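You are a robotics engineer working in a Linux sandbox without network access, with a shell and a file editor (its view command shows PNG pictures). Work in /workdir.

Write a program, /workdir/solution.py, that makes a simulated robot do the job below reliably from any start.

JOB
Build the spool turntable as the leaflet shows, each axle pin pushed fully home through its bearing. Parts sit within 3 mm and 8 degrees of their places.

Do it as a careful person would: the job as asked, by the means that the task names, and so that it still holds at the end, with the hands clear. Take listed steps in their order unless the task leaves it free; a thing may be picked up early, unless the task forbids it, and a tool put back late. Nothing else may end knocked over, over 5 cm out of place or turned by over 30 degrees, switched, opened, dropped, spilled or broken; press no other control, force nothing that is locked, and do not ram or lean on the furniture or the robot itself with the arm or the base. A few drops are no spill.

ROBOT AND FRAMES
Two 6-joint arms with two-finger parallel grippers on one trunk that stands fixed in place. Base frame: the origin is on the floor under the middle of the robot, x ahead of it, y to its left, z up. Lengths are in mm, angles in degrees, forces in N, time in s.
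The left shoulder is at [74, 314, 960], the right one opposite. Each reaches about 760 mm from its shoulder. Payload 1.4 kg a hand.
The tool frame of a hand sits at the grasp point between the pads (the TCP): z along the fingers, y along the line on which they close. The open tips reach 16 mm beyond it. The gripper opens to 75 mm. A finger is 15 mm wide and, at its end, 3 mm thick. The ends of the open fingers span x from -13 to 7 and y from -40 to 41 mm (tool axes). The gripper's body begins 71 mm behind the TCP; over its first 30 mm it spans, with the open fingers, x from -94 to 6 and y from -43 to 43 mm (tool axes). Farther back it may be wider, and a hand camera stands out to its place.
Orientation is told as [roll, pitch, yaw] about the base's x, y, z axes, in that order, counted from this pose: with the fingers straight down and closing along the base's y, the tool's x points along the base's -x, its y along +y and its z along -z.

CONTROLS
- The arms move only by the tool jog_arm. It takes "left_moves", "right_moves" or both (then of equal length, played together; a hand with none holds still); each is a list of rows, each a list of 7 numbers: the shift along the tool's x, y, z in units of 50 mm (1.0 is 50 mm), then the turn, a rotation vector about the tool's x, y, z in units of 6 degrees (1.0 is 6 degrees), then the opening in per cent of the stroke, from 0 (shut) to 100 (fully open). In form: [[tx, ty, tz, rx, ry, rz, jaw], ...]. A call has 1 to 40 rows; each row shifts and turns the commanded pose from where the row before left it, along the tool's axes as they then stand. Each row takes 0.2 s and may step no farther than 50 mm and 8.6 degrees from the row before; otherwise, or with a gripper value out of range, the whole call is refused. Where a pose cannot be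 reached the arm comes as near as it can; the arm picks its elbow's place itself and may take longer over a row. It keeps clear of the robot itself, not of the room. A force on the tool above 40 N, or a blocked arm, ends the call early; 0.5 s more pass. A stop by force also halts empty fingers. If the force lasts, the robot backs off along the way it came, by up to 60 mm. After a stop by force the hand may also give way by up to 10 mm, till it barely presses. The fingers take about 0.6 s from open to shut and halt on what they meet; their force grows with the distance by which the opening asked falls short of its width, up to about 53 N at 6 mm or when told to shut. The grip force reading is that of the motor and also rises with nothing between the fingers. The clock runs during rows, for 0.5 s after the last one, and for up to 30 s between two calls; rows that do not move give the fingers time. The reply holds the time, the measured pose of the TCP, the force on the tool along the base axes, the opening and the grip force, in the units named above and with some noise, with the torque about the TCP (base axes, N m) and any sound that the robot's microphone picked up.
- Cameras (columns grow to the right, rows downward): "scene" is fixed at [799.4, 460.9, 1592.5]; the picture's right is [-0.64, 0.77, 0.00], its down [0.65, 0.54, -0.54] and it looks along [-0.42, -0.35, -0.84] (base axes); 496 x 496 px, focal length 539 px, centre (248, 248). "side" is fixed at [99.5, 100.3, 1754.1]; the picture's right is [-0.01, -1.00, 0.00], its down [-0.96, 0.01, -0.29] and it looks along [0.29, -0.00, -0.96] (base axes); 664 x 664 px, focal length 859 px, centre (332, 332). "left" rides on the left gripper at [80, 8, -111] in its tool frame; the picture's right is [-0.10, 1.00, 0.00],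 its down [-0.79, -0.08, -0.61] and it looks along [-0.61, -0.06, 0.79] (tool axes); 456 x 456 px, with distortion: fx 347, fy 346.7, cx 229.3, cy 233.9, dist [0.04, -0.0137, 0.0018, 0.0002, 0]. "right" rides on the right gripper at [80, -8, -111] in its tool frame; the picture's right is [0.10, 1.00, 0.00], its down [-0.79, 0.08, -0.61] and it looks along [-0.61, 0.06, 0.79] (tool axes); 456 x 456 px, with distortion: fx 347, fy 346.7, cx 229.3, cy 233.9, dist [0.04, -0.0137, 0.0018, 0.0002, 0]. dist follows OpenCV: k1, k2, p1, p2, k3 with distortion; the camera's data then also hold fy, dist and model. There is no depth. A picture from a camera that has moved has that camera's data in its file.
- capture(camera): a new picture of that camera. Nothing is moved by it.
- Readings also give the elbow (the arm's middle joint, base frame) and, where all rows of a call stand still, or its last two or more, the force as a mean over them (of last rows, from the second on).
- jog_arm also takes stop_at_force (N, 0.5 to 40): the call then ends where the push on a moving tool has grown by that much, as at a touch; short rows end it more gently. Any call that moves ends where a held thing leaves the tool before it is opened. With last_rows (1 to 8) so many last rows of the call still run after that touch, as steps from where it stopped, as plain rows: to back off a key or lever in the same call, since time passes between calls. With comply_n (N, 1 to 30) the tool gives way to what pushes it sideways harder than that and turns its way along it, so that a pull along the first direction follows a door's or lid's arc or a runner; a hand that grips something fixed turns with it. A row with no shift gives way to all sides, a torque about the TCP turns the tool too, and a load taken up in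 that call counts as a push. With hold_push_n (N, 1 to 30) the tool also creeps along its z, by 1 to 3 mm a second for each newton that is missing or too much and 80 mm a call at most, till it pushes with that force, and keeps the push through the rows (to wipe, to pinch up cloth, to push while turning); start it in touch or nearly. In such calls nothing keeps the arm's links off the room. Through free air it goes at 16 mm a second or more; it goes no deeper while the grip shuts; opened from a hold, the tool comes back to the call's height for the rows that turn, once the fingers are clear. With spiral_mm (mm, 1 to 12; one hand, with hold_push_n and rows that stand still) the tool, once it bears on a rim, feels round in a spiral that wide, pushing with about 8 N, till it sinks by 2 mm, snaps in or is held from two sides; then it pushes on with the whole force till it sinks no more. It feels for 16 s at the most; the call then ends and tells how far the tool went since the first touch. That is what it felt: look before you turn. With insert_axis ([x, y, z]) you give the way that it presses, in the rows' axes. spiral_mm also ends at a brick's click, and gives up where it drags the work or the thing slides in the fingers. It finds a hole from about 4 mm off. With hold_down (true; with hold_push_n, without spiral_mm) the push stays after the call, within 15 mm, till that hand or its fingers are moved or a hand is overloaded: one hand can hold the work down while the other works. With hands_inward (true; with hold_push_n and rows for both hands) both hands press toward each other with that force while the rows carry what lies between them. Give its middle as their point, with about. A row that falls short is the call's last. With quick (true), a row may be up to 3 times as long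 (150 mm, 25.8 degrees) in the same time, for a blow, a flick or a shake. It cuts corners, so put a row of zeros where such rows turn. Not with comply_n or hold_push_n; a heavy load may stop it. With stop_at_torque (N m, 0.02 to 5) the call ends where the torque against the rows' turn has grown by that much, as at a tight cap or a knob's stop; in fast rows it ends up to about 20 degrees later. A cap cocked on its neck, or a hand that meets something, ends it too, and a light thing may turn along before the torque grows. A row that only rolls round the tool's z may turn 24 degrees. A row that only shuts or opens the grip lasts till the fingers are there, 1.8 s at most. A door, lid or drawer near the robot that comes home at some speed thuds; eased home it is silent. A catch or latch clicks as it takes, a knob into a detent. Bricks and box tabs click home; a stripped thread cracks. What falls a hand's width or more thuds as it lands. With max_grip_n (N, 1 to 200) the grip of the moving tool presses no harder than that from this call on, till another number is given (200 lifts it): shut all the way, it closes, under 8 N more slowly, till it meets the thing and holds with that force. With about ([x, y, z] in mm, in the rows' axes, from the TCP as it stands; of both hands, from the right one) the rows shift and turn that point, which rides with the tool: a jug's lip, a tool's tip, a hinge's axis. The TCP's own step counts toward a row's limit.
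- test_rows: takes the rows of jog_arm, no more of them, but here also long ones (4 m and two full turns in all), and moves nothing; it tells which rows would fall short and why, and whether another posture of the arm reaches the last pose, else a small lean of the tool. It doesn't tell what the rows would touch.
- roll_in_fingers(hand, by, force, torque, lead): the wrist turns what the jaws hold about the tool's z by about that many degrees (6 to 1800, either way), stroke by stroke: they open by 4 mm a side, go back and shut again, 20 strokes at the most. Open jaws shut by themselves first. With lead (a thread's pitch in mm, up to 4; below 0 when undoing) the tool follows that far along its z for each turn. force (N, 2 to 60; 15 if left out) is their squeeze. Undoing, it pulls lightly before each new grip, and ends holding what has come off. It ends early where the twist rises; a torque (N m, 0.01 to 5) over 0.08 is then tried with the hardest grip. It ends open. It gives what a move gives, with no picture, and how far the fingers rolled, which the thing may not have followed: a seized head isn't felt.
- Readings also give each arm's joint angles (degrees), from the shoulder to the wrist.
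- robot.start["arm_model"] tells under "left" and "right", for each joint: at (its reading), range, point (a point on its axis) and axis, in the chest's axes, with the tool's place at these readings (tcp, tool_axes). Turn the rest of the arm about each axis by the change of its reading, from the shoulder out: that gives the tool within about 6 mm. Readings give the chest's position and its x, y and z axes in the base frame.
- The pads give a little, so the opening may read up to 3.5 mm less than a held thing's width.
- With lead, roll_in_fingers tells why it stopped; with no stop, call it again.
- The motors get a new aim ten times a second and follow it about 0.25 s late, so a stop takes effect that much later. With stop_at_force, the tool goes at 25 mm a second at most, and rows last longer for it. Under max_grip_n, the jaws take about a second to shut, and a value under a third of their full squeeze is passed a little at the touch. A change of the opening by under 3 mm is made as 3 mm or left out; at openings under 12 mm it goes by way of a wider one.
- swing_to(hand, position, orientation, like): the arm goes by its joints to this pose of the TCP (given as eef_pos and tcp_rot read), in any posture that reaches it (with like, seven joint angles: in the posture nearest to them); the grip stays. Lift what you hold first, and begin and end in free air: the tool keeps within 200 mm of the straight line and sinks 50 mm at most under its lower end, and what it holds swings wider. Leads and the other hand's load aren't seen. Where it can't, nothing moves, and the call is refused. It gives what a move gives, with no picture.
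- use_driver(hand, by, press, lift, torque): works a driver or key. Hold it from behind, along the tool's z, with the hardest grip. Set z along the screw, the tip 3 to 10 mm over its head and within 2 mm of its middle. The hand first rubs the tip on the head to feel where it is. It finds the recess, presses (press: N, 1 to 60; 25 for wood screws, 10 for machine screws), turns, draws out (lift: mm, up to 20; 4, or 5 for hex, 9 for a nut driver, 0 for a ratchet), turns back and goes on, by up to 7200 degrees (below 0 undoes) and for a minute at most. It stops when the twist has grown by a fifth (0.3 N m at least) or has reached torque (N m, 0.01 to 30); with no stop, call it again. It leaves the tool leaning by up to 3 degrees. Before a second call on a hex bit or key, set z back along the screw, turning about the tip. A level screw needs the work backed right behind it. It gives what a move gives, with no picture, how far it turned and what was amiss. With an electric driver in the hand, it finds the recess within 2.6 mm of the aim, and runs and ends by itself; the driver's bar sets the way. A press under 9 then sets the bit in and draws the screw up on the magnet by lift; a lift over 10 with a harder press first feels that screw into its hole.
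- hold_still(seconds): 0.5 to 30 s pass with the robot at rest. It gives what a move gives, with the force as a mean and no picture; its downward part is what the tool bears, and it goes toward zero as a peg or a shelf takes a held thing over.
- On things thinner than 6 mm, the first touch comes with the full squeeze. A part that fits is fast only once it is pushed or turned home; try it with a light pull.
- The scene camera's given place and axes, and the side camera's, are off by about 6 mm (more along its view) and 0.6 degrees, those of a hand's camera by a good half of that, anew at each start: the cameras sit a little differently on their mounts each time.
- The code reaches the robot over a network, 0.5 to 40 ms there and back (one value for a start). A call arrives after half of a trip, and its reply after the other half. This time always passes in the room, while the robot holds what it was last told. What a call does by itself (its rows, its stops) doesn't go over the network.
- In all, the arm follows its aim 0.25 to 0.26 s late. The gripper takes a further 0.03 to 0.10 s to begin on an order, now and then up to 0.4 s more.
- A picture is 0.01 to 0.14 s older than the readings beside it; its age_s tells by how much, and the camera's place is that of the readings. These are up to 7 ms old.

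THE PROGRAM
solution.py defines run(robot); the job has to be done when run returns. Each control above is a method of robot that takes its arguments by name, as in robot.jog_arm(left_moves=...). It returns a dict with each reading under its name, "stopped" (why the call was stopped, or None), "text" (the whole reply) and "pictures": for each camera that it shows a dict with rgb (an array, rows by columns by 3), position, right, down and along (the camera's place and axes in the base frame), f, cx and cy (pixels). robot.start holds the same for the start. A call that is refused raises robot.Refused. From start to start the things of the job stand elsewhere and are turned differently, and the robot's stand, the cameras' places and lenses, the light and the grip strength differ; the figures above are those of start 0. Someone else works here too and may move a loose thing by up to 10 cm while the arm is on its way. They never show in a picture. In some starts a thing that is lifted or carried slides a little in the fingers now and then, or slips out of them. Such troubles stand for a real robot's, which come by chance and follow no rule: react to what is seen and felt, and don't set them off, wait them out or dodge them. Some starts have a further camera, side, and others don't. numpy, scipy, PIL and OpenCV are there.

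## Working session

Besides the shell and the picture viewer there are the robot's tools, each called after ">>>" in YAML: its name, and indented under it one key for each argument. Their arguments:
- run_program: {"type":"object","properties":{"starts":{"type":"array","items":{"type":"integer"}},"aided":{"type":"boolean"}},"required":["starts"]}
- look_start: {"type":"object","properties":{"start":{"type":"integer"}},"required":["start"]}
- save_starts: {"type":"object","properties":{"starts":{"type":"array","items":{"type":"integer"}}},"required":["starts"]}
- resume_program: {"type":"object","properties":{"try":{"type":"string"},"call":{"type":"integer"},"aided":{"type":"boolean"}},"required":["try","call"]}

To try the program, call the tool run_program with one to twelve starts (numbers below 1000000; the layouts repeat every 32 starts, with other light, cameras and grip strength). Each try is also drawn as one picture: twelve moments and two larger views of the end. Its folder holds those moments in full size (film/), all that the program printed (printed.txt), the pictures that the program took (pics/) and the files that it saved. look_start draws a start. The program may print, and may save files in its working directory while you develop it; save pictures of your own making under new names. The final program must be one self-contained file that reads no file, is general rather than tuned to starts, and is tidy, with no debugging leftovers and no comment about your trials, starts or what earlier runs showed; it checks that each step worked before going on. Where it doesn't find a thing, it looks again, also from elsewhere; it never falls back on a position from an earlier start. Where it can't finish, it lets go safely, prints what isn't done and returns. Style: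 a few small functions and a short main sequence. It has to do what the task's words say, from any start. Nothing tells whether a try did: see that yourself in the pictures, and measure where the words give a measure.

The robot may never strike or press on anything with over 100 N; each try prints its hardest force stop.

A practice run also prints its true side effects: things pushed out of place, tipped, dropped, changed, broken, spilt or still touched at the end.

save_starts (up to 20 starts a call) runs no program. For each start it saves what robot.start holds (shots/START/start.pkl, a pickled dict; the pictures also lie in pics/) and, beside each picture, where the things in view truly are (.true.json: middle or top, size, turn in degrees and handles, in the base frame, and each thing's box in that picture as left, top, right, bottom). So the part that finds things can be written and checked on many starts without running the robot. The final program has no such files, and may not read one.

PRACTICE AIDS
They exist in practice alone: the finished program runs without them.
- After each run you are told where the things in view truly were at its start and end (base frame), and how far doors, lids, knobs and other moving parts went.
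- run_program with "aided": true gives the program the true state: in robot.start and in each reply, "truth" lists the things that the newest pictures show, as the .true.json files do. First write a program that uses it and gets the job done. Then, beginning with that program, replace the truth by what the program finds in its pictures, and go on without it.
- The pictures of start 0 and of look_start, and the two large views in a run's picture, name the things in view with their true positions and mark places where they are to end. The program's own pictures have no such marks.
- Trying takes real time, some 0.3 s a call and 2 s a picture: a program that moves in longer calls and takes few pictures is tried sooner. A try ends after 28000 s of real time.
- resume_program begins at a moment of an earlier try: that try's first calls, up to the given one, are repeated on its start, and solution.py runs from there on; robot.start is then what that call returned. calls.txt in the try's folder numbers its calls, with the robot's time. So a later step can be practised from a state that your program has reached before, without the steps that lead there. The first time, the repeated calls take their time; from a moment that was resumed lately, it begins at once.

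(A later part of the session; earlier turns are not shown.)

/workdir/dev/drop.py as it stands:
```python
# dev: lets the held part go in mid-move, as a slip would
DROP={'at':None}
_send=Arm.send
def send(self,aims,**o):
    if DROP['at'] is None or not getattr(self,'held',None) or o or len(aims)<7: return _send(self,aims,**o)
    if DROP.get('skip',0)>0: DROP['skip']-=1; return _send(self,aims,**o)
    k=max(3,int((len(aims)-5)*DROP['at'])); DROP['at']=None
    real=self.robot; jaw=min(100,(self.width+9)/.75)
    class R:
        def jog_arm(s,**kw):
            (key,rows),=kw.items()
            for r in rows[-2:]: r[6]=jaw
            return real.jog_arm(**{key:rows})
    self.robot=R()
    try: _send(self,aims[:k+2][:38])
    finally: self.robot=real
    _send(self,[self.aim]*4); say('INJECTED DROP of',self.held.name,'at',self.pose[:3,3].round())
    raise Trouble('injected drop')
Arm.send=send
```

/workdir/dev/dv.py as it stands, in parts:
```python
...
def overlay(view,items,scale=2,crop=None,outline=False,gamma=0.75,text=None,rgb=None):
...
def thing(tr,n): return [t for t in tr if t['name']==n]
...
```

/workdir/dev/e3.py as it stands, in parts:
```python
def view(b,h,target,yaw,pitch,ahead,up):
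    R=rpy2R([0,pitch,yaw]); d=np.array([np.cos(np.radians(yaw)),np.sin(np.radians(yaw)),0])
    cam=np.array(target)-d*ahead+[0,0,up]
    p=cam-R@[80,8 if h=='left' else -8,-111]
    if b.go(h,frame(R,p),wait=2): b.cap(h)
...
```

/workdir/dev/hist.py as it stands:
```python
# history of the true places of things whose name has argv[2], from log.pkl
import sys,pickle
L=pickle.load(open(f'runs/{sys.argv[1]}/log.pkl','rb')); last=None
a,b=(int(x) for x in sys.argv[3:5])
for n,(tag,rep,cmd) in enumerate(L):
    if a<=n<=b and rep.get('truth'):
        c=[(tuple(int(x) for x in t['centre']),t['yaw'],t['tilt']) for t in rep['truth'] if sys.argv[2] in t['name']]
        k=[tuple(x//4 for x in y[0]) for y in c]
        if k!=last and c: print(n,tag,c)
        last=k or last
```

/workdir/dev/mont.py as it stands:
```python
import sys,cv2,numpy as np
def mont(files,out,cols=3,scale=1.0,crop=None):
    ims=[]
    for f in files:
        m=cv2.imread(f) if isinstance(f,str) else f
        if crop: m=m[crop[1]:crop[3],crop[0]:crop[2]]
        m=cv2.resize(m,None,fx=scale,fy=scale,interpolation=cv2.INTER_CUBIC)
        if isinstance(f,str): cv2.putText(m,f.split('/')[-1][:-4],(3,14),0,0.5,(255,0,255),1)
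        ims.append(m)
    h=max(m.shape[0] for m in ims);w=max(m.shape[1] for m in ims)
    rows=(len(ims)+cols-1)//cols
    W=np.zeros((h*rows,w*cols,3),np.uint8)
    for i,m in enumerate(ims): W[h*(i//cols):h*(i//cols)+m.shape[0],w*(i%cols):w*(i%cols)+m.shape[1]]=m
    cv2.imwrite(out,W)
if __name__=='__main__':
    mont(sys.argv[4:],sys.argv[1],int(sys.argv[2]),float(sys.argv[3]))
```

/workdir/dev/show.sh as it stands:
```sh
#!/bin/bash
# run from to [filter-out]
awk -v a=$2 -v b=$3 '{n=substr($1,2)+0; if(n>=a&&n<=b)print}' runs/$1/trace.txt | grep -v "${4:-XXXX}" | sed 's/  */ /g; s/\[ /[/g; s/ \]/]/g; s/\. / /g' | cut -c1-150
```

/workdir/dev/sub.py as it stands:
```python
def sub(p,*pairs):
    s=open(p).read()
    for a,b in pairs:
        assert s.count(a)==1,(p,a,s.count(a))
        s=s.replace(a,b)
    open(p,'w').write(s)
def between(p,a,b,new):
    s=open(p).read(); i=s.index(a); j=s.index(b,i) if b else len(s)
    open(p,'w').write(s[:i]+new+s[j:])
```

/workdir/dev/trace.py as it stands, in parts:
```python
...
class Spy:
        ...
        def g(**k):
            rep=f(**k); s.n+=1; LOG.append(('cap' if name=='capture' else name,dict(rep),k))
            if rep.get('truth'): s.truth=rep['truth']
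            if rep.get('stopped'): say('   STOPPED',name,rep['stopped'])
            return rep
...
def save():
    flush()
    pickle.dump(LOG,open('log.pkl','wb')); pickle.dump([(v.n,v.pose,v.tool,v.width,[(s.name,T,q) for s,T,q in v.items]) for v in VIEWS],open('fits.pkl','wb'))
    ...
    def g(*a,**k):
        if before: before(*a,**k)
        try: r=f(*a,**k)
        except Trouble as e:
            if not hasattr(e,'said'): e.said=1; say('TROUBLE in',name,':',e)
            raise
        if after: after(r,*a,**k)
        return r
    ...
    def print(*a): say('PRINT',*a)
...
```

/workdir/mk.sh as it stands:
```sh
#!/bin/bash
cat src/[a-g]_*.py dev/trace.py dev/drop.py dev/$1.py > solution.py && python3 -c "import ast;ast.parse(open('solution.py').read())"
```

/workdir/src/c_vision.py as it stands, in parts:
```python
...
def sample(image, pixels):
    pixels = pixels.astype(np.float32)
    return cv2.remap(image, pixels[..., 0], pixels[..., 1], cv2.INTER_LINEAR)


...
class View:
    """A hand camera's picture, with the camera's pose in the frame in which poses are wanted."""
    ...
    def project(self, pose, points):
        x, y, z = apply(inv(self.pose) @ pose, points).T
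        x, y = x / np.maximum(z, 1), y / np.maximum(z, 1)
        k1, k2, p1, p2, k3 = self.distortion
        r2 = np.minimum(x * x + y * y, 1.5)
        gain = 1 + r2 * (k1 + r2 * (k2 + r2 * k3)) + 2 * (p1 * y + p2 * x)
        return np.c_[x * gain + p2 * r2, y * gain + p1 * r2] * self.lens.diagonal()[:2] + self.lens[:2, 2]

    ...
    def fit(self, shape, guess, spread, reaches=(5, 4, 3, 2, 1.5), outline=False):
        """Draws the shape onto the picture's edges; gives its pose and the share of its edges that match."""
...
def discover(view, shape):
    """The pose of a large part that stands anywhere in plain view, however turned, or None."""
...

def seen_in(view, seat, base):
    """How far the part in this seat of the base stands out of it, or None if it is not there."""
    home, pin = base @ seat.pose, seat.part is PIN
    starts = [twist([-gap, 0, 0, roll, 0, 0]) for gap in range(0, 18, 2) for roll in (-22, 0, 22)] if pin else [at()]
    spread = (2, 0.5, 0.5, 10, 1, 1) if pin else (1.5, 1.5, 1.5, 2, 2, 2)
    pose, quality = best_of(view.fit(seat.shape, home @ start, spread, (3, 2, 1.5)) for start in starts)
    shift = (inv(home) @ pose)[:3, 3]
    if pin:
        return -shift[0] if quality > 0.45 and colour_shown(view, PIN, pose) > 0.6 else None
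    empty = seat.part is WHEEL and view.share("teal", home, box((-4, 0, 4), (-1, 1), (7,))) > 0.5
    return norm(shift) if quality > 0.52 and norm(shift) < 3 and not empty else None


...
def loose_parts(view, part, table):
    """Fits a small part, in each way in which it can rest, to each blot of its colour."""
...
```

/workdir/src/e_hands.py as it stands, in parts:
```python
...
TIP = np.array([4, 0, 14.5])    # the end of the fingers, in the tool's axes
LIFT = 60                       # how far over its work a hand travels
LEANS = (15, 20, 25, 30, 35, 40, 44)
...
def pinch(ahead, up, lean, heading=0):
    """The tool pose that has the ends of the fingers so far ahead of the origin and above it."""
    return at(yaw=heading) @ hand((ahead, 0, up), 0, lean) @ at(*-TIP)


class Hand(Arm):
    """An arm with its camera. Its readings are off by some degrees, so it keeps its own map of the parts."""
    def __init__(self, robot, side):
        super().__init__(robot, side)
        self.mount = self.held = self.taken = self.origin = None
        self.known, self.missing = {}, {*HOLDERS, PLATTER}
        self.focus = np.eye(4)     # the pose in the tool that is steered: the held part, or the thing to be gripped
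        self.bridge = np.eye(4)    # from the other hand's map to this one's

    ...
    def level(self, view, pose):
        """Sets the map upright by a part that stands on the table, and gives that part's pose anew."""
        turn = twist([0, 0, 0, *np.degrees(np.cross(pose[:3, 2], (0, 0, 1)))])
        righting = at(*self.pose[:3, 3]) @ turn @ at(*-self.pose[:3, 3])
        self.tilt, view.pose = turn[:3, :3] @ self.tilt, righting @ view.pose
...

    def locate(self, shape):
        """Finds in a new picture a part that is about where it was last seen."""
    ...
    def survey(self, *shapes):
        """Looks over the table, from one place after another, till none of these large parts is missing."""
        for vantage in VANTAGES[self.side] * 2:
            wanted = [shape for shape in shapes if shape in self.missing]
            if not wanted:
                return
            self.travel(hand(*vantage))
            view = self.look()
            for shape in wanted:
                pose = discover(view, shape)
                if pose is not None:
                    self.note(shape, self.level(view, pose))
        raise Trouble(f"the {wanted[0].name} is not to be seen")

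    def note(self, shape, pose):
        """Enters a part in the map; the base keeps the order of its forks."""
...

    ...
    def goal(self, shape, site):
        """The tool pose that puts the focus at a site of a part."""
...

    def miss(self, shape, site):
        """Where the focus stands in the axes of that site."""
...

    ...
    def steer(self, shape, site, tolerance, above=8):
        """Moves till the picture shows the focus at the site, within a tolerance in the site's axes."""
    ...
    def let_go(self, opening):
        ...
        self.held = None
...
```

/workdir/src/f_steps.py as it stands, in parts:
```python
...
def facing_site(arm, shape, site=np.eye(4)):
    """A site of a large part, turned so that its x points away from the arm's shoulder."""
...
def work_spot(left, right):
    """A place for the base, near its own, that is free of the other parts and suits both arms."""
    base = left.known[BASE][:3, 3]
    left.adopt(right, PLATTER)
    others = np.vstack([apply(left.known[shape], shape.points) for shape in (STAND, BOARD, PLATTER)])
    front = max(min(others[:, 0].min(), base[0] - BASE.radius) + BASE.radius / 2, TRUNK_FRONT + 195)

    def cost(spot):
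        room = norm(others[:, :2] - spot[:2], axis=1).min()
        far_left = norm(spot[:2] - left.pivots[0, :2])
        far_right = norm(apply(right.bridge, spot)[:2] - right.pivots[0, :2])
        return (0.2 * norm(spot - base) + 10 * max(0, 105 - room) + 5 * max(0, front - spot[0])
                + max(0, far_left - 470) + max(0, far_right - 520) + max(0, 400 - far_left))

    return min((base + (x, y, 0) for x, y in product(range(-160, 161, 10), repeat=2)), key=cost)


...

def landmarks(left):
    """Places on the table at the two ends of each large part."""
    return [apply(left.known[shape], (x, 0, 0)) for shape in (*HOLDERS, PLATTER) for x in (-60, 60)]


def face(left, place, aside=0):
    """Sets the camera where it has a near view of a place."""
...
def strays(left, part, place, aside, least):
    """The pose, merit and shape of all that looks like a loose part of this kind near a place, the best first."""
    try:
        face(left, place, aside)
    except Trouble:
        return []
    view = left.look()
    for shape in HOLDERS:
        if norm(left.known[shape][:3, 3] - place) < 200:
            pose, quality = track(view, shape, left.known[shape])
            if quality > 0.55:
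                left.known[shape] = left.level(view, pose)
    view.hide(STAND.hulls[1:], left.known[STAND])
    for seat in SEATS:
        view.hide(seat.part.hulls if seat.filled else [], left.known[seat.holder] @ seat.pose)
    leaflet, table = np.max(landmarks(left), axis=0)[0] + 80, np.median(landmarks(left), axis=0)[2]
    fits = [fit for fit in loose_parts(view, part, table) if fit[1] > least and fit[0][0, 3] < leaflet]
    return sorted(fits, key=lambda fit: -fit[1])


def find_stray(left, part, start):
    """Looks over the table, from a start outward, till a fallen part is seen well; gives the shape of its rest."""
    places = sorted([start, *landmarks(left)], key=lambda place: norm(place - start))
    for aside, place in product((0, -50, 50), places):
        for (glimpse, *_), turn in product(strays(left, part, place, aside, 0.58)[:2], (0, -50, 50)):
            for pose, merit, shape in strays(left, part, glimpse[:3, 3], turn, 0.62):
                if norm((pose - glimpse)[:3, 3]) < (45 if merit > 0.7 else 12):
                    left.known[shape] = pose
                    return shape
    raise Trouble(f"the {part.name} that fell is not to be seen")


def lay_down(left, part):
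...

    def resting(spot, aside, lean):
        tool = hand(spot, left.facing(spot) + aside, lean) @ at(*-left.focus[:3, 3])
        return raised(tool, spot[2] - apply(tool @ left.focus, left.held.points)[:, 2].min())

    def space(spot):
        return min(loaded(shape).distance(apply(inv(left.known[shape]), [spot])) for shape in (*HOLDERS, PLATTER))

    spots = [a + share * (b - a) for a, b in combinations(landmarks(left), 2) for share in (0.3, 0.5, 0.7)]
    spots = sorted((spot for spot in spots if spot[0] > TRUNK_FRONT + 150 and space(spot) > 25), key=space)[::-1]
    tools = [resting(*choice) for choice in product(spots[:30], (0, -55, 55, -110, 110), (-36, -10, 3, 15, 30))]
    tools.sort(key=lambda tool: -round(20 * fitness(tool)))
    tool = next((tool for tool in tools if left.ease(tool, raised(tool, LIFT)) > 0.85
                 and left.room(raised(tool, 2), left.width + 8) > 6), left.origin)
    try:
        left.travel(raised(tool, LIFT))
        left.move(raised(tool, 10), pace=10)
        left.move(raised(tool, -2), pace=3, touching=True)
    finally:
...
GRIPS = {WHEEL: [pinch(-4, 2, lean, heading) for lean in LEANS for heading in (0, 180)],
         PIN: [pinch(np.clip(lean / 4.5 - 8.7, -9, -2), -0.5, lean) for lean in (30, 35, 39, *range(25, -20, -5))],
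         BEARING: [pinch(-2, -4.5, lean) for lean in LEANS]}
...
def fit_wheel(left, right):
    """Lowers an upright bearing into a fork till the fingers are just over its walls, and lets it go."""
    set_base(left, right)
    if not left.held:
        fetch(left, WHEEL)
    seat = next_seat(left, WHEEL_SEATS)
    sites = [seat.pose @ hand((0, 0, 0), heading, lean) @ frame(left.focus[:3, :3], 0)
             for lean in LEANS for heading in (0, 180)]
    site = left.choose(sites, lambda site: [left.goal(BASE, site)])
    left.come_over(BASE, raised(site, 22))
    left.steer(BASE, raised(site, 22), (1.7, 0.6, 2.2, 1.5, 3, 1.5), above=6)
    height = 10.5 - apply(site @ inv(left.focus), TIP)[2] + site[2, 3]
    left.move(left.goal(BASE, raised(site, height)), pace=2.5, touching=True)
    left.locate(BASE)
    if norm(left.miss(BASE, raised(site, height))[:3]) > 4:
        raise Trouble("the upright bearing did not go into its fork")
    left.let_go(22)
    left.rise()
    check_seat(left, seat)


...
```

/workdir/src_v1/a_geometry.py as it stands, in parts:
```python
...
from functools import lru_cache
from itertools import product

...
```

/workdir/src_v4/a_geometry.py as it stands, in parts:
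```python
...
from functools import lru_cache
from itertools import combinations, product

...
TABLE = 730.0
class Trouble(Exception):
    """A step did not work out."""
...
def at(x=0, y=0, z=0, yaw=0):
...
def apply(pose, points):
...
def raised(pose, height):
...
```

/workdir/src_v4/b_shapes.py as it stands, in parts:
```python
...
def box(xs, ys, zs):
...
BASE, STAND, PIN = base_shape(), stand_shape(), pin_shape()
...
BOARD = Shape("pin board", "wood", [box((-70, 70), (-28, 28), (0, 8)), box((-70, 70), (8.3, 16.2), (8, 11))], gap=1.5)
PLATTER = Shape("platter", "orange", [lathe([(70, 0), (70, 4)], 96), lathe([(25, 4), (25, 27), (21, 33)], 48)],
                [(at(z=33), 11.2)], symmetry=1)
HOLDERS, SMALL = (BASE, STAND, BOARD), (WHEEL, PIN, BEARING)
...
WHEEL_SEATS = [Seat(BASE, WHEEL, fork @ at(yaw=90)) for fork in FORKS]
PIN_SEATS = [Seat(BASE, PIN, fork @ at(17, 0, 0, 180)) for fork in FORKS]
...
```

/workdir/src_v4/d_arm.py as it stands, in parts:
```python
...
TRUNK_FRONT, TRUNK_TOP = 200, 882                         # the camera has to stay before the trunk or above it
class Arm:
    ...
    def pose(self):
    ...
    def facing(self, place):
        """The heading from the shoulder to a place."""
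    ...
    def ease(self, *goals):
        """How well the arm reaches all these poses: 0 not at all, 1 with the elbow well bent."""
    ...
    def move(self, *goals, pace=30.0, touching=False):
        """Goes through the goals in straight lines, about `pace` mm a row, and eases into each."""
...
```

```bash
cd /workdir && cat > dev/edge.py <<'E'
import json,glob,pickle,sys,numpy as np,cv2
from PIL import Image
def truth(i):
    T={}
    for f in glob.glob(f'shots/{i}/pics/*.true.json'):
        for t in json.load(open(f))['things']: T[t['name'],tuple(t['centre'])]=t
    return list(T.values())
def rect(p,xs,ys,z=730):
    X,Y=np.meshgrid(xs,ys); d=np.dstack([X,Y,0*X+z])-p['position']
    u=d@p['right']/(d@p['along'])*p['f']+p['cx']; v=d@p['down']/(d@p['along'])*p['f']+p['cy']
    return cv2.remap(p['rgb'],u.astype('f4'),v.astype('f4'),cv2.INTER_LINEAR)
def lay(i):
    tr=truth(i); g=lambda n:[t for t in tr if t['name']==n]
    return {k:(g(n) or [None])[0] for k,n in dict(st='bearing stand',bd='pin board',ba='teal turntable base',pl='orange spool platter',lf='turntable leaflet').items()}
if __name__=='__main__':
    ims=[]
    for i in range(32):
        s=pickle.load(open(f'shots/{i}/start.pkl','rb')); p=s['pictures']['scene']
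        xs=np.arange(150,460,2.); m=rect(p,xs,np.arange(-350,450,4.)); f=m.astype(float)
        gr=np.linalg.norm(np.median(f[:,3:]-f[:,:-3],axis=0),axis=1); k=gr.argmax()
        L=lay(i); bd=L['bd']
        a=np.radians(bd['yaw']) if bd else 0
        xm=[bd['centre'][0]-70*abs(np.cos(a))-28*abs(np.sin(a)) if bd else 999,L['ba']['centre'][0]-60 if L['ba'] else 999,L['pl']['centre'][0]-70 if L['pl'] else 999]
        print(i,'edge',xs[k]+3,round(gr[k]),'2nd',round(np.where(abs(np.arange(len(gr))-k)>8,gr,0).max()),'leaf',L['lf'] and L['lf']['centre'][:2],'xmin',np.round(xm),'margin',round(min(xm)-xs[k]-3),'base',L['ba'] and L['ba']['centre'][:2])
        m=m.copy(); m[:8,k:k+3]=(255,0,0); ims.append(m)
    Image.fromarray(np.vstack([np.hstack(ims[8*r:8*r+8]) for r in range(4)])).save('/tmp/m.png')
E
python3 dev/edge.py
```

```text
0 edge 279.0 25 2nd 3 leaf None xmin [330. 373. 465.] margin 51 base [433.0, 41.0]
1 edge 291.0 37 2nd 9 leaf None xmin [382. 426. 394.] margin 91 base [486.0, -54.0]
2 edge 277.0 145 2nd 92 leaf None xmin [352. 388. 416.] margin 75 base [448.0, 42.0]
3 edge 291.0 202 2nd 192 leaf None xmin [349. 318. 416.] margin 27 base [378.0, 39.0]
4 edge 347.0 84 2nd 54 leaf None xmin [455. 428. 425.] margin 78 base [488.0, -52.0]
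5 edge 333.0 38 2nd 10 leaf None xmin [395. 432. 438.] margin 62 base [492.0, -71.0]
6 edge 295.0 64 2nd 9 leaf None xmin [323. 458. 402.] margin 28 base [518.0, -22.0]
7 edge 283.0 205 2nd 2 leaf [729.0, 285.0] xmin [322. 321. 403.] margin 38 base [381.0, 85.0]
8 edge 299.0 200 2nd 2 leaf [729.0, 235.0] xmin [380. 450. 450.] margin 81 base [510.0, 8.0]
9 edge 293.0 27 2nd 2 leaf None xmin [335. 330. 430.] margin 37 base [390.0, 62.0]
10 edge 329.0 205 2nd 127 leaf None xmin [364. 515. 432.] margin 35 base [575.0, -143.0]
11 edge 237.0 143 2nd 2 leaf [679.0, 285.0] xmin [326. 320. 287.] margin 50 base [380.0, 62.0]
12 edge 153.0 103 2nd 81 leaf None xmin [457. 462. 448.] margin 295 base [522.0, 68.0]
13 edge 295.0 189 2nd 68 leaf [729.0, 185.0] xmin [340. 389. 425.] margin 45 base [449.0, -52.0]
14 edge 183.0 131 2nd 82 leaf [729.0, 135.0] xmin [308. 326. 417.] margin 125 base [386.0, -46.0]
15 edge 385.0 134 2nd 2 leaf None xmin [411. 477. 485.] margin 26 base [537.0, 15.0]
16 edge 241.0 62 2nd 6 leaf None xmin [339. 371. 387.] margin 98 base [431.0, 129.0]
17 edge 391.0 198 2nd 81 leaf None xmin [449. 405. 453.] margin 14 base [465.0, 146.0]
18 edge 305.0 122 2nd 42 leaf [729.0, 235.0] xmin [326. 363. 392.] margin 21 base [423.0, 21.0]
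19 edge 245.0 18 2nd 3 leaf [679.0, 285.0] xmin [268. 284. 300.] margin 23 base [344.0, 65.0]
20 edge 341.0 59 2nd 5 leaf None xmin [360. 455. 451.] margin 19 base [515.0, -32.0]
21 edge 393.0 200 2nd 126 leaf None xmin [420. 478. 459.] margin 27 base [538.0, 36.0]
22 edge 341.0 42 2nd 2 leaf None xmin [437. 433. 458.] margin 92 base [493.0, -44.0]
23 edge 247.0 143 2nd 9 leaf [679.0, 335.0] xmin [262. 341. 322.] margin 15 base [401.0, 114.0]
24 edge 299.0 99 2nd 79 leaf None xmin [380. 358. 383.] margin 59 base [418.0, 76.0]
25 edge 293.0 88 2nd 12 leaf None xmin [385. 441. 424.] margin 92 base [501.0, 47.0]
26 edge 393.0 77 2nd 6 leaf None xmin [420. 473. 502.] margin 27 base [533.0, 36.0]
27 edge 341.0 40 2nd 5 leaf None xmin [420. 387. 471.] margin 46 base [447.0, -74.0]
28 edge 335.0 128 2nd 3 leaf None xmin [432. 472. 406.] margin 71 base [532.0, -97.0]
29 edge 295.0 44 2nd 4 leaf None xmin [350. 443. 352.] margin 55 base [503.0, 59.0]
30 edge 287.0 34 2nd 2 leaf [729.0, 285.0] xmin [314. 437. 445.] margin 27 base [497.0, 52.0]
31 edge 305.0 17 2nd 7 leaf [729.0, 185.0] xmin [365. 384. 407.] margin 60 base [444.0, -24.0]
```

View /tmp/m.png

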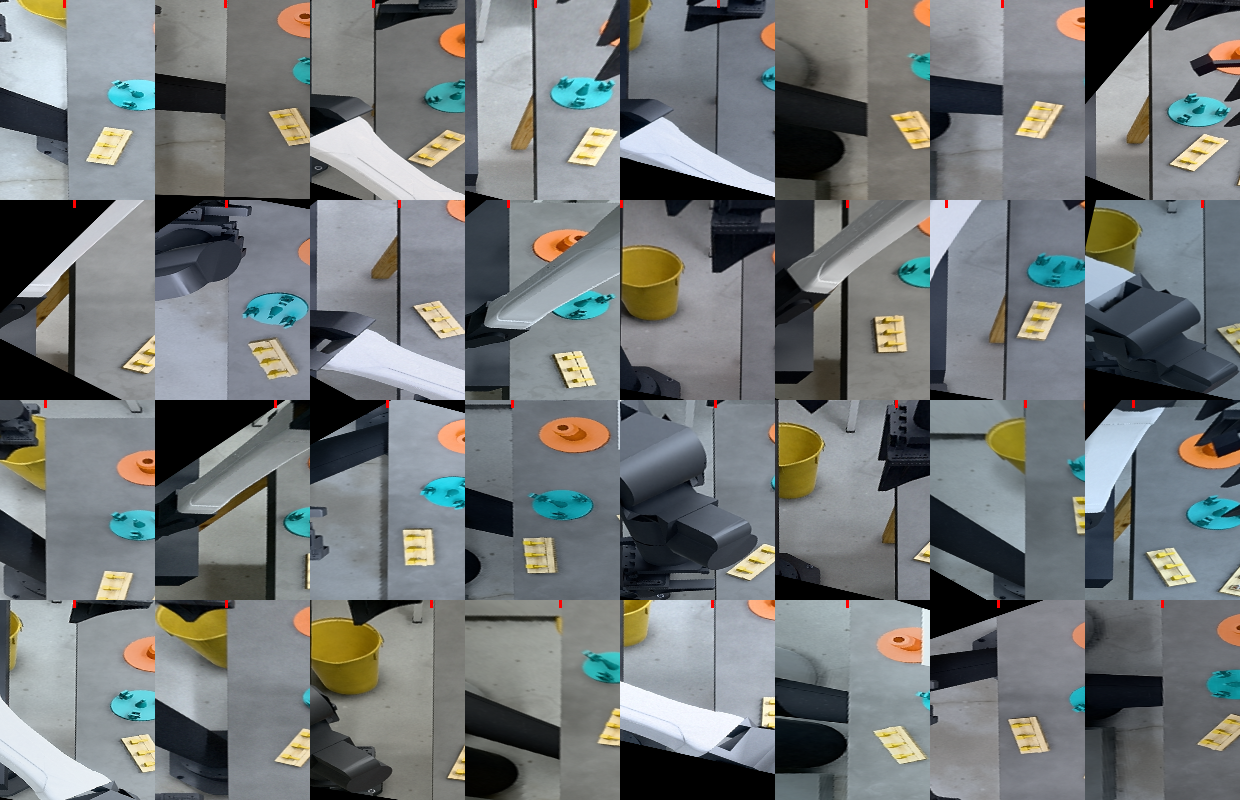

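```bash
cd /workdir; for p in 026_start3443:60 026_start3447:46 026_start3450:46 025_start3415:105 025_start3422:41; do r=${p%:*}; n=${p#*:}; echo $r; ./dev/show.sh $r $((n-4)) $n "nudge\|TROUBLE\|PRINT\|miss.*XX" | tail -6; python3 dev/hist.py $r skate $((n-3)) $n | cut -c1-170 | tail -2;  done; python3 dev/mont.py /tmp/m.png 3 0.55 runs/026_start3443/ov/0060.jpg runs/026_start3447/ov/0046.jpg runs/026_start3450/ov/0046.jpg runs/025_start3415/ov/0105.jpg runs/025_start3422/ov/0041.jpg
```

```text
026_start3443
[58] track base q0.81 [413.4 -2.3 732.6 0.1 -0 138.8] moved [-0.1 -0.7 0.1 0.1 -0 0.1]
[58] miss [-0.2 0 -1.4 0.1 0 -0.]
[58] steered [-0.2 0 -1.4 0.1 0 -0.] lean 15 j3 93
[60] held upright bearing q0.92/0.92 [0.3 -0 -16.9 -0 14.9 0.] w 6.3
[60] track base q0.81 [413 -3.1 732 -0 -0 138.8] moved [-0.3 0.9 -0.6 -0 -0 -0.]
[60] miss [-0.3 0.7 7.3 0.1 0 0.2]
57 jog_arm [((532, 250, 750), 159.0, 90), ((517, 206, 750), 160.0, 90), ((377, 37, 768), -152.0, 90), ((486, 121, 751), -110.0, 0)]
59 jog_arm [((532, 250, 750), 159.0, 90), ((517, 206, 750), 160.0, 90), ((377, 37, 764), -151.0, 90), ((486, 121, 751), -110.0, 0)]
026_start3447
[44] track base q0.83 [402.4 103.3 733.5 -0 -0.1 16.9] moved [0.2 -0.4 0 -0 -0.1 -0.]
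[44] miss [0.3 -0.3 1.1 -0.2 -0.1 -0.8]
[44] steered [0.3 -0.3 1.1 -0.2 -0.1 -0.8] lean 15 j3 113
[46] held upright bearing q0.90/0.90 [-2 0 -18 0 15.2 -0.] w 6.3
[46] track base q0.83 [404.6 101.8 731.9 -0.3 -0.3 16.9] moved [1.7 -2.1 -1.6 -0.3 -0.3 -0.]
[46] miss [0.9 -1.8 10.2 -0.3 0 0.2]
43 jog_arm [((437, 407, 750), -46.0, 90), ((455, 365, 750), -55.0, 90), ((368, 139, 770), -137.0, 90), ((489, 281, 751), -68.0, 0)]
45 jog_arm [((437, 407, 750), -46.0, 90), ((455, 365, 750), -55.0, 90), ((369, 139, 764), -106.0, 90), ((489, 281, 751), -68.0, 0)]
026_start3450
[44] track base q0.82 [461.6 28.4 731.8 0.1 -0.1 25.6] moved [-0.1 -0.1 0.1 0.1 -0.1 -0.]
[44] miss [0.4 -0.1 -1.5 0 -0.1 -0.1]
[44] steered [0.4 -0.1 -1.5 0 -0.1 -0.1] lean 15 j3 81
[46] held upright bearing q0.84/0.84 [-0.5 0 -17.4 -0 24.8 -0.] w 6.3
[46] track base q0.82 [461.4 28.1 731.1 0 0 25.6] moved [-0.2 -0.1 -0.7 0 0 -0.]
[46] miss [-1.5 -2.3 9.1 -0.2 -0.1 -0.1]
43 jog_arm [((588, 336, 750), 168.0, 90), ((596, 291, 750), 161.0, 90), ((422, 54, 767), 57.0, 90), ((610, 202, 751), -81.0, 0)]
025_start3415
[103] track base q0.78 [396.2 85.9 735.8 -0 0 29.3] moved [-0.1 0.4 -0.1 -0 0 0.1]
[103] miss [-0.6 0 -0.7 0.5 -0.1 0.3]
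[103] steered [-0.6 0 -0.7 0.5 -0.1 0.3] lean 15 j3 99
[105] held upright bearing q0.53/0.53 [-1.8 -0 -17.6 -0 15.2 0.] w 6.1
[105] track base q0.77 [396.2 85.7 735.2 0.1 -0 29.4] moved [-0.1 -0.1 -0.6 0.1 -0 0.1]
[105] miss [0.5 -1.9 10.5 -0.3 -0.2 -0.4]
102 jog_arm [((397, 52, 768), 64.0, 90), ((441, 119, 747), -63.0, 90), ((361, 123, 746), 57.0, 90), ((489, 281, 751), -68.0, 0)]
104 jog_arm [((398, 50, 765), -67.0, 90), ((441, 119, 747), -63.0, 90), ((361, 123, 747), 57.0, 90), ((489, 281, 751), -68.0, 0)]
025_start3422
[39] track base q0.83 [445.3 20.7 734.2 -0 -0 24.] moved [-0.1 -0 -0.3 -0 -0 0.]
[39] miss [0.2 0.3 0.4 -0.1 0.1 0.1]
[39] steered [0.2 0.3 0.4 -0.1 0.1 0.1] lean 15 j3 91
[41] held upright bearing q0.82/0.82 [-1.1 0 -16.8 0 15.1 -0.] w 6.4
[41] track base q0.84 [445.5 20 733.9 -0 -0.1 24.1] moved [-0 -0.7 -0.3 -0 -0.1 0.1]
[41] miss [0.4 -1.8 8.8 -0.2 -0.4 -0.2]
38 jog_arm [((494, 354, 750), -54.0, 90), ((508, 310, 750), -54.0, 90), ((409, 59, 770), -103.0, 90), ((535, 224, 751), -73.0, 0)]
40 jog_arm [((494, 354, 750), -54.0, 90), ((508, 310, 750), -54.0, 90), ((407, 59, 765), -123.0, 90), ((535, 224, 751), -73.0, 0)]
```

View /tmp/m.png

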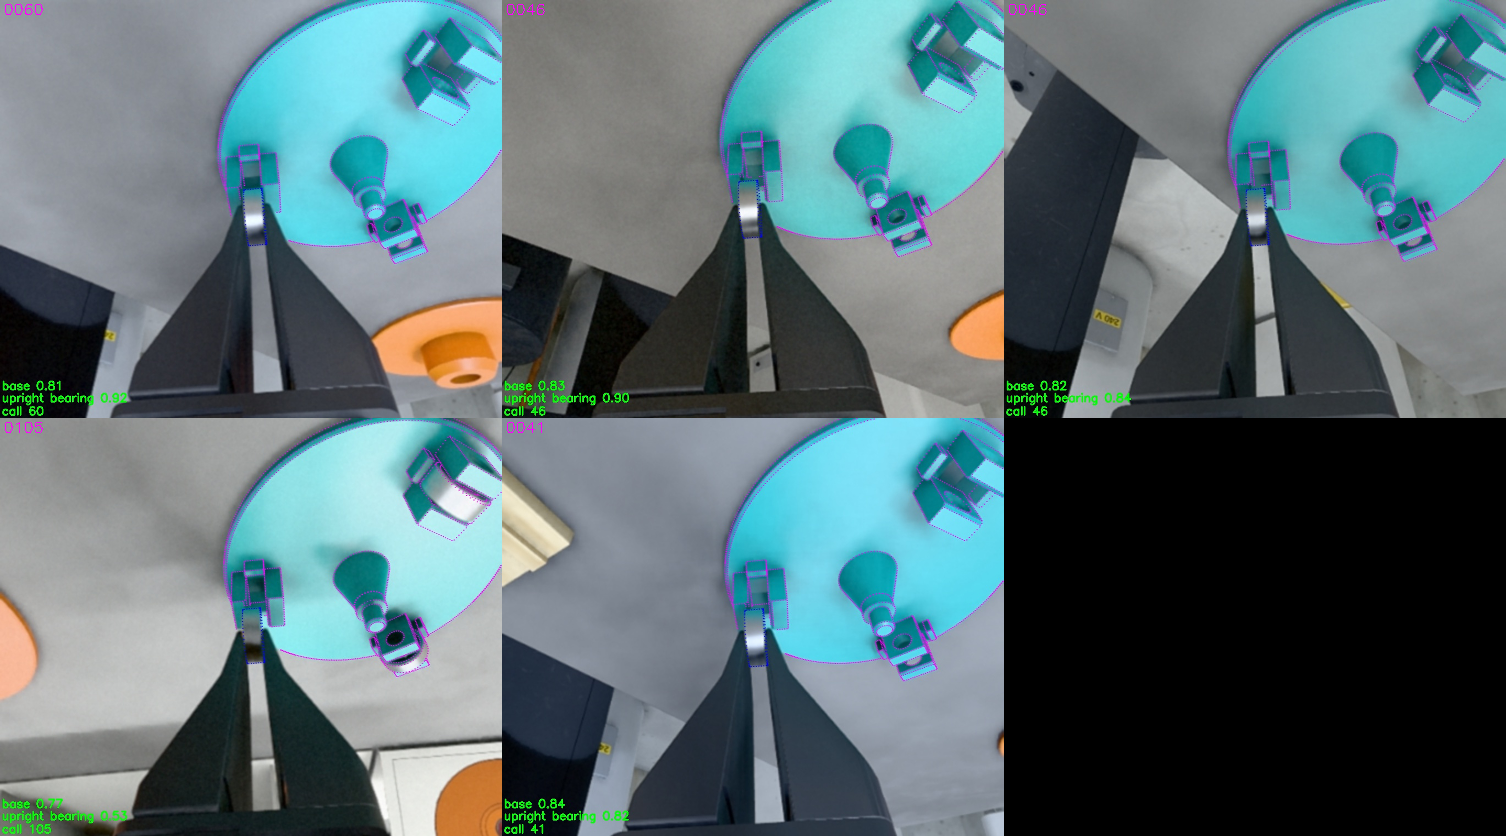

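```bash
cd /workdir && python3 - <<'E'
exec(open('dev/sub.py').read())
sub('src/c_vision.py',
('''def seen_in(view, seat, base):''','''def table_edge(view, shape, pose):
    """How far toward the robot the table is seen to go on from a part that stands on it."""
    xs = apply(pose, shape.points)[:, 0].min() - np.arange(10, 200, 2)
    pixels = view.project(at(0, *pose[1:3, 3]), box(xs, range(-150, 151, 10), (0,)))
    shades = sample(view.image.max(2), pixels.reshape(len(xs), -1, 2))
    return np.median(xs[(abs(shades / np.median(shades[0]) - 1) > 0.3).argmax(0)])


def seen_in(view, seat, base):'''))
E
cat dev/dv.py | head -50; ls runs/*/log.pkl | wc -l
```

```text
# offline helpers
import sys,glob,pickle,json,time
sys.path.insert(0,'dev')
for f in sorted(glob.glob('src/[a-f]_*.py')): exec(open(f).read())
from mont import mont
np.set_printoptions(suppress=True,linewidth=200,precision=2)
def toolpose(rep,h): return frame(Rotation.from_euler('xyz',rep[h+'_tcp_rot'],degrees=True).as_matrix(),rep[h+'_eef_pos'])@pitched(180)
def campose(p): return frame(Rotation.from_matrix(np.c_[p['right'],p['down'],p['along']]).as_matrix(),p['position'])
def pics(run):
    out=[]
    for e in pickle.load(open(run+'/log.pkl','rb')):
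        if 'left_eef_pos' in e[1]: last=e[1]
        if e[0]=='cap':
            for c,p in e[1]['pictures'].items(): out.append((c,p,e[1].get('truth'),last))
    return out
def overlay(view,items,scale=2,crop=None,outline=False,gamma=0.75,text=None,rgb=None):
    m=(255*((view.image if rgb is None else rgb)[...,::-1].clip(0,255)/255.)**gamma).astype(np.uint8); x0=y0=0
    if crop is not None: x0,y0,x1,y1=[int(max(0,c)) for c in crop]; m=m[y0:y1,x0:x1]
    m=cv2.resize(m,None,fx=scale,fy=scale,interpolation=cv2.INTER_CUBIC)
    for shape,T in items:
        i=shape.visible(apply(inv(T),view.pose[:3,3]),outline)
        if not len(i): continue
        px=view.project(T,shape.points[i]); fr=sample(view.free,px[None])[0]
        for u,f in zip((px-[x0,y0]+.5)*scale-.5,fr):
            if abs(u).max()<5000 and f>.99: cv2.circle(m,(int(u[0]*16),int(u[1]*16)),8,(255,0,255),-1,cv2.LINE_AA,4)
    if text: cv2.putText(m,text,(3,m.shape[0]-6),0,.5,(0,255,0),1)
    return m
def thing(tr,n): return [t for t in tr if t['name']==n]
NAMES={'base':'teal turntable base','bearing stand':'bearing stand','pin board':'pin board','platter':'orange spool platter'}
49
```

```bash
cd /workdir && cat > dev/t10.py <<'E'
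exec(open('dev/dv.py').read())
import re,os
ims=[]
for f in sorted(glob.glob('runs/*/log.pkl')):
    d=f[:-8]
    if int(d[5:8])<18 or not os.path.exists(d+'/fits.pkl'): continue
    fits=pickle.load(open(d+'/fits.pkl','rb'))
    hit=[(n,pose,[T for s,T,q in it if s=='pin board'][0]) for n,pose,tool,w,it in fits[:6] if any(s=='pin board' for s,T,q in it)]
    if not hit: continue
    n,pose,T=hit[0]; L=pickle.load(open(f,'rb')); p=L[n][1]['pictures'].get('left')
    if p is None: continue
    # the logged view pose is levelled, the logged part pose may be from before: refit
    v=View(p,pose); T=discover(v,BOARD)
    if T is None: print(d,'none'); continue
    tb=thing(L[n][1].get('truth') or [],'pin board'); e=table_edge(v,BOARD,T)
    print(d[5:],'lay',int(d.split('start')[1])%32,'call',n,'edge',round(e),'board x',round(T[0,3]),'true',tb and tb[0]['centre'][0],'xmin',round(apply(T,BOARD.points)[:,0].min()))
    m=overlay(v,[(BOARD,T)],1,(0,0,456,300)); px=v.project(at(e,*T[1:3,3]),box((0,),(-150,150),(0,))).astype(int); cv2.line(m,tuple(px[0]),tuple(px[1]),(0,0,255),1); ims.append(m)
mont(ims[:30],'/tmp/m.png',6,0.6)
E
python3 dev/t10.py
```

```text
020_start3222 lay 22 call 6 edge 342 board x 472 true 470.0 xmin 444
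021_start3200 lay 0 call 6 edge 309 board x 380 true 376.0 xmin 335
021_start3203 lay 3 call 6 edge 323 board x 400 true 397.0 xmin 353
021_start3226 lay 26 call 8 edge 394 board x 468 true 464.0 xmin 424
021_start3228 lay 28 call 6 edge 340 board x 462 true 462.0 xmin 432
021_start3230 lay 30 call 6 edge 291 board x 356 true 355.0 xmin 313
023_start3226 lay 26 call 8 edge 394 board x 467 true 464.0 xmin 424
023_start3230 lay 30 call 6 edge 291 board x 355 true 355.0 xmin 313
023_start3233 lay 1 call 6 edge 306 board x 426 true 429.0 xmin 376
025_start3414 lay 22 call 6 edge 344 board x 475 true 470.0 xmin 446
025_start3415 lay 23 call 14 edge 227 board x 296 true 311.0 xmin 249
025_start3419 lay 27 call 6 edge 336 board x 460 true 464.0 xmin 418
025_start3421 lay 29 call 6 edge 293 board x 406 true 402.0 xmin 351
025_start3422 lay 30 call 6 edge 294 board x 356 true 355.0 xmin 314
026_start3301 lay 5 call 6 edge 340 board x 444 true 443.0 xmin 394
026_start3322 lay 26 call 6 edge 389 board x 463 true 464.0 xmin 419
026_start3326 lay 30 call 6 edge 290 board x 355 true 355.0 xmin 312
026_start3447 lay 23 call 14 edge 228 board x 297 true 311.0 xmin 250
026_start3450 lay 26 call 8 edge 392 board x 468 true 464.0 xmin 424
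```

View /tmp/m.png

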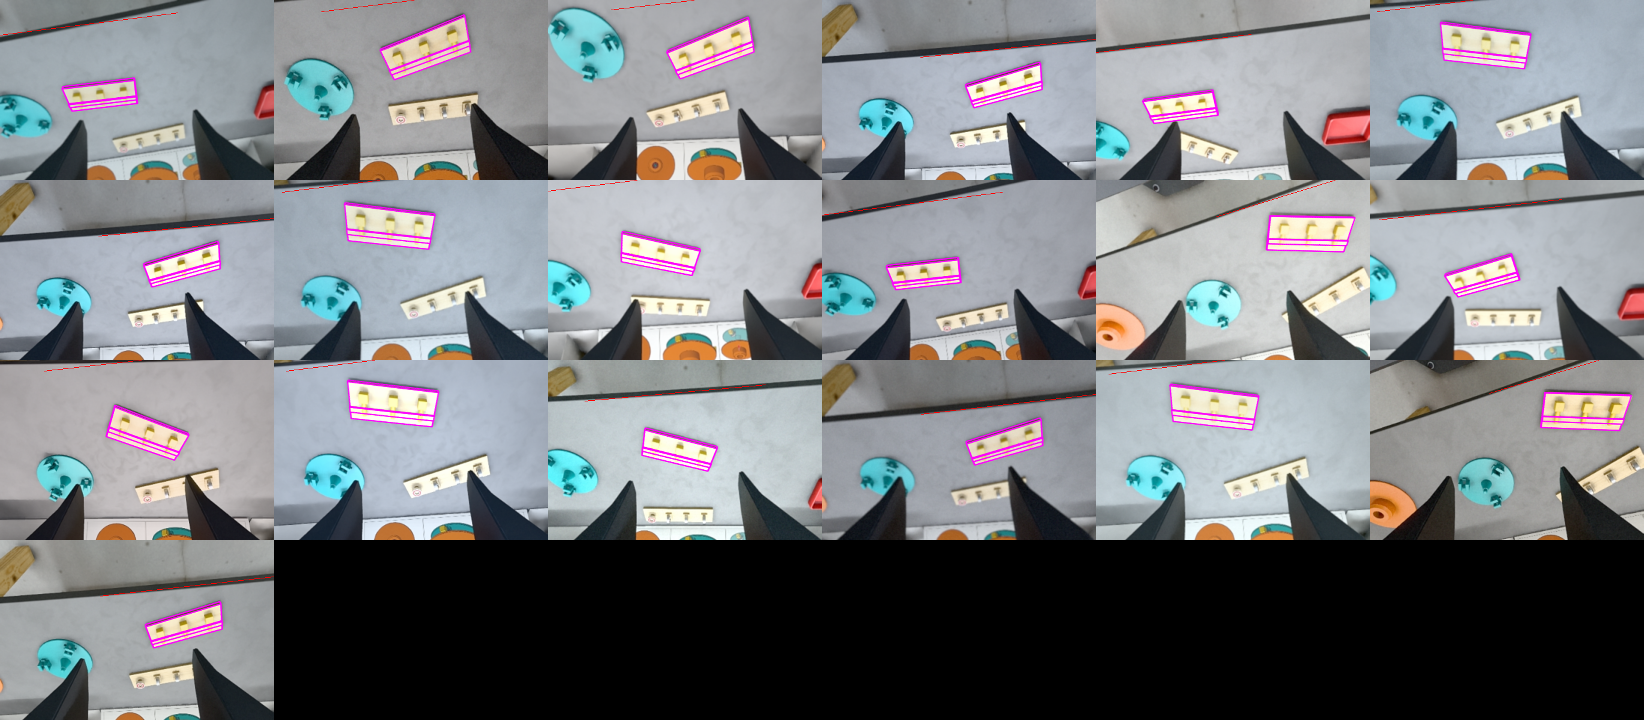

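```bash
cd /workdir && python3 - <<'E'
exec(open('dev/sub.py').read())
sub('src/e_hands.py',
('self.mount = self.held = self.taken = self.origin = None','self.mount = self.held = self.taken = self.origin = self.edge = None'),
('''                    self.note(shape, self.level(view, pose))
''','''                    self.note(shape, self.level(view, pose))
                    if shape is BOARD:
                        self.edge = table_edge(view, shape, self.known[shape])
'''))
sub('src/f_steps.py',
('''    """A place for the base, near its own, that is free of the other parts and suits both arms."""''',
 '''    """A place for the base, near its own, that suits both arms and is clear of the table's edge and the other parts."""'''),
('''    front = max(min(others[:, 0].min(), base[0] - BASE.radius) + BASE.radius / 2, TRUNK_FRONT + 195)
''','''    front = max(left.edge + 110, TRUNK_FRONT + 195)
'''),
('''def landmarks(left):
    """Places on the table at the two ends of each large part."""
    return [apply(left.known[shape], (x, 0, 0)) for shape in (*HOLDERS, PLATTER) for x in (-60, 60)]


''','''def table_height(left):
    return np.median([left.known[shape][2, 3] for shape in HOLDERS])


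'''),
('''    leaflet, table = np.max(landmarks(left), axis=0)[0] + 80, np.median(landmarks(left), axis=0)[2]
    fits = [fit for fit in loose_parts(view, part, table) if fit[1] > least and fit[0][0, 3] < leaflet]
    return sorted(fits, key=lambda fit: -fit[1])
''','''    fits = sorted(loose_parts(view, part, table_height(left)), key=lambda fit: -fit[1])
    return [fit for fit in fits if fit[1] > least and 0 < fit[0][0, 3] - left.edge < 390]    # beyond is the leaflet
'''),
('''    places = sorted([start, *landmarks(left)], key=lambda place: norm(place - start))
''','''    grid = box(left.edge + np.array([70, 180, 290]), range(-170, 500, 160), (TABLE,))
    places = sorted([start, *grid], key=lambda place: norm(place - start))
'''),
('''    spots = [a + share * (b - a) for a, b in combinations(landmarks(left), 2) for share in (0.3, 0.5, 0.7)]
    spots = sorted((spot for spot in spots if spot[0] > TRUNK_FRONT + 150 and space(spot) > 25), key=space)[::-1]
''','''    ys = [left.known[shape][1, 3] for shape in (*HOLDERS, PLATTER)]
    spots = box(np.arange(max(left.edge + 60, TRUNK_FRONT + 160), left.edge + 260, 25),
                np.arange(min(ys), max(ys) + 60, 25), (table_height(left),))
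    spots = sorted(spots, key=lambda spot: abs(norm(spot[:2] - left.pivots[0, :2]) - 400) / 8 - min(space(spot), 70))
'''))
sub('src/a_geometry.py',('from itertools import combinations, product','from itertools import product'))
between('src/f_steps.py','''    left.steer(BASE, raised(site, 22), (1.7''','''    left.let_go(22)''','''    release = raised(site, 10.5 - apply(site @ inv(left.focus), TIP)[2] + site[2, 3])
    for above in (6, 2, 2, 2):
        left.steer(BASE, raised(site, 22), (1.7, 0.6, 2.2, 1.5, 3, 1.5), above)
        left.move(left.goal(BASE, release), pace=2.5, touching=True)
        left.locate(BASE)
        if norm(left.miss(BASE, release)[:3]) < 4:
            break
    else:
        raise Trouble("the upright bearing did not go into its fork")
''')
E
cat > dev/t11.py <<'E'
exec(open('dev/dv.py').read())
from edge import lay
EDGE=[279,291,277,291,347,333,295,283,299,293,329,237,391,295,290,385,241,391,305,245,341,393,341,247,299,293,393,341,335,295,287,305]
class R: pass
import re
def layout(i):
    L=lay(i)
    if L['st'] is None or L['bd'] is None or L['ba'] is None or L['pl'] is None:
        for f in glob.glob('runs/*/log.pkl'):
            if int(f.split('start')[1].split('/')[0])%32==i: pass
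    return L
for i in range(32):
    L=lay(i)
    if any(L[k] is None for k in ('st','bd','ba','pl')): print(i,'incomplete',[k for k in L if L[k] is None]); continue
    r=R(); r.start=pickle.load(open(f'shots/{i}/start.pkl','rb')); left,right=Hand(r,'left'),Hand(r,'right')
    left.edge=round((EDGE[i]-240)/50)*50+242
    for S,k,dy in ((STAND,'st',0),(BOARD,'bd',0),(BASE,'ba',-150),(PLATTER,'pl',0)):
        left.known[S]=right.known[S]=at(*L[k]['centre'][:2],730,L[k]['yaw']+dy)
    spot=work_spot(left,right); b0=left.known[BASE][:3,3].copy()
    B=left.known[BASE]=right.known[BASE]=at(*spot,left.facing(spot)+180)
    def best(arm,tools): return max(arm.ease(t,raised(t,LIFT)) for t in tools)
    wheel=[best(left,[B@s.pose@pinch(-4,10,l,h) for l in LEANS for h in (0,180)]) for s in WHEEL_SEATS]
    pin=best(left,[B@PIN_SEATS[0].pose@at(-30)@GRIPS[PIN][0]]),best(left,[B@PIN_SEATS[0].pose@GRIPS[PIN][0]])
    sq=[best(left,[B@s.pose@pinch(-4,-2,l,h) for l in LEANS for h in (90,-90)]) for s in PIN_SEATS]
    pl=max(min(best(right,[right.known[PLATTER]@facing_site(right,PLATTER)@pinch(-4,14,l)]),best(right,[B@facing_site(right,BASE,at(z=28))@pinch(-4,14,l)])) for l in LEANS)
    room=min(norm(apply(left.known[S],S.points)[:,:2]-spot[:2],axis=1).min() for S in (STAND,BOARD,PLATTER))
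    p=(B@PIN_SEATS[0].pose@at(-30))[0,3]-left.edge
    print(i,'edge',left.edge,'base',b0[:2],'spot',spot[:2],'rl',round(norm(spot[:2]-(60,300))),'rr',round(norm(spot[:2]-(60,-300))),'room',round(room),'pin in',round(p),'ease',np.round([min(wheel),min(pin),min(sq),pl],2))
E
python3 dev/t11.py
```

```text
0 edge 292 base [433.  41.] spot [433.  41.] rl 454 rr 505 room 129 pin in 65 ease [1. 1. 1. 1.]
1 edge 292 base [486. -54.] spot [406. -14.] rl 467 rr 449 room 110 pin in 45 ease [1. 1. 1. 1.]
2 incomplete ['st', 'lf']
3 edge 292 base [378.  39.] spot [408.  39.] rl 435 rr 486 room 137 pin in 42 ease [1. 1. 1. 1.]
4 incomplete ['st', 'lf']
5 incomplete ['st', 'lf']
6 edge 292 base [518. -22.] spot [408. -42.] rl 488 rr 433 room 108 pin in 50 ease [1. 1. 1. 1.]
7 edge 292 base [381.  85.] spot [411.  75.] rl 417 rr 514 room 105 pin in 41 ease [1. 1. 1. 1.]
8 edge 292 base [510.   8.] spot [450.  38.] rl 470 rr 516 room 141 pin in 81 ease [1. 1. 1. 1.]
9 edge 292 base [390.  62.] spot [400.  62.] rl 415 rr 497 room 107 pin in 32 ease [1. 1. 1. 1.]
10 edge 342 base [ 575. -143.] spot [455. -63.] rl 536 rr 461 room 113 pin in 45 ease [1. 1. 1. 1.]
11 edge 242 base [380.  62.] spot [400.  62.] rl 415 rr 497 room 131 pin in 82 ease [1. 1. 1. 1.]
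12 edge 392 base [522.  68.] spot [502.  48.] rl 509 rr 563 room 112 pin in 29 ease [1. 1. 1. 1.]
13 edge 292 base [449. -52.] spot [409. -12.] rl 468 rr 452 room 127 pin in 48 ease [1. 1. 1. 1.]
14 edge 292 base [386. -46.] spot [406. -26.] rl 475 rr 441 room 106 pin in 46 ease [1. 1. 1. 1.]
15 incomplete ['st', 'lf']
16 incomplete ['st', 'lf']
17 edge 392 base [465. 146.] spot [485.  86.] rl 476 rr 574 room 108 pin in 10 ease [1. 1. 1. 1.]
18 edge 292 base [423.  21.] spot [423.  21.] rl 458 rr 485 room 151 pin in 57 ease [1. 1. 1. 1.]
19 edge 242 base [344.  65.] spot [404.  15.] rl 447 rr 466 room 107 pin in 90 ease [1. 1. 1. 1.]
20 incomplete ['st', 'lf']
21 edge 392 base [538.  36.] spot [508.  26.] rl 525 rr 554 room 135 pin in 37 ease [1. 1. 1. 1.]
22 incomplete ['st', 'lf']
23 edge 242 base [401. 114.] spot [401.  84.] rl 404 rr 514 room 148 pin in 80 ease [1. 1. 1. 1.]
24 incomplete ['st', 'lf']
25 incomplete ['st', 'lf']
26 incomplete ['st', 'lf']
27 incomplete ['st', 'lf']
28 incomplete ['st', 'lf']
29 edge 292 base [503.  59.] spot [443.  49.] rl 458 rr 518 room 120 pin in 73 ease [1. 1. 1. 1.]
30 edge 292 base [497.  52.] spot [447.  42.] rl 465 rr 516 room 112 pin in 78 ease [1. 1. 1. 1.]
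31 edge 292 base [444. -24.] spot [404. -14.] rl 466 rr 447 room 112 pin in 43 ease [1. 1. 1. 1.]
```

```bash
cd /workdir && ./mk.sh m1
```

```text
(no output)
```

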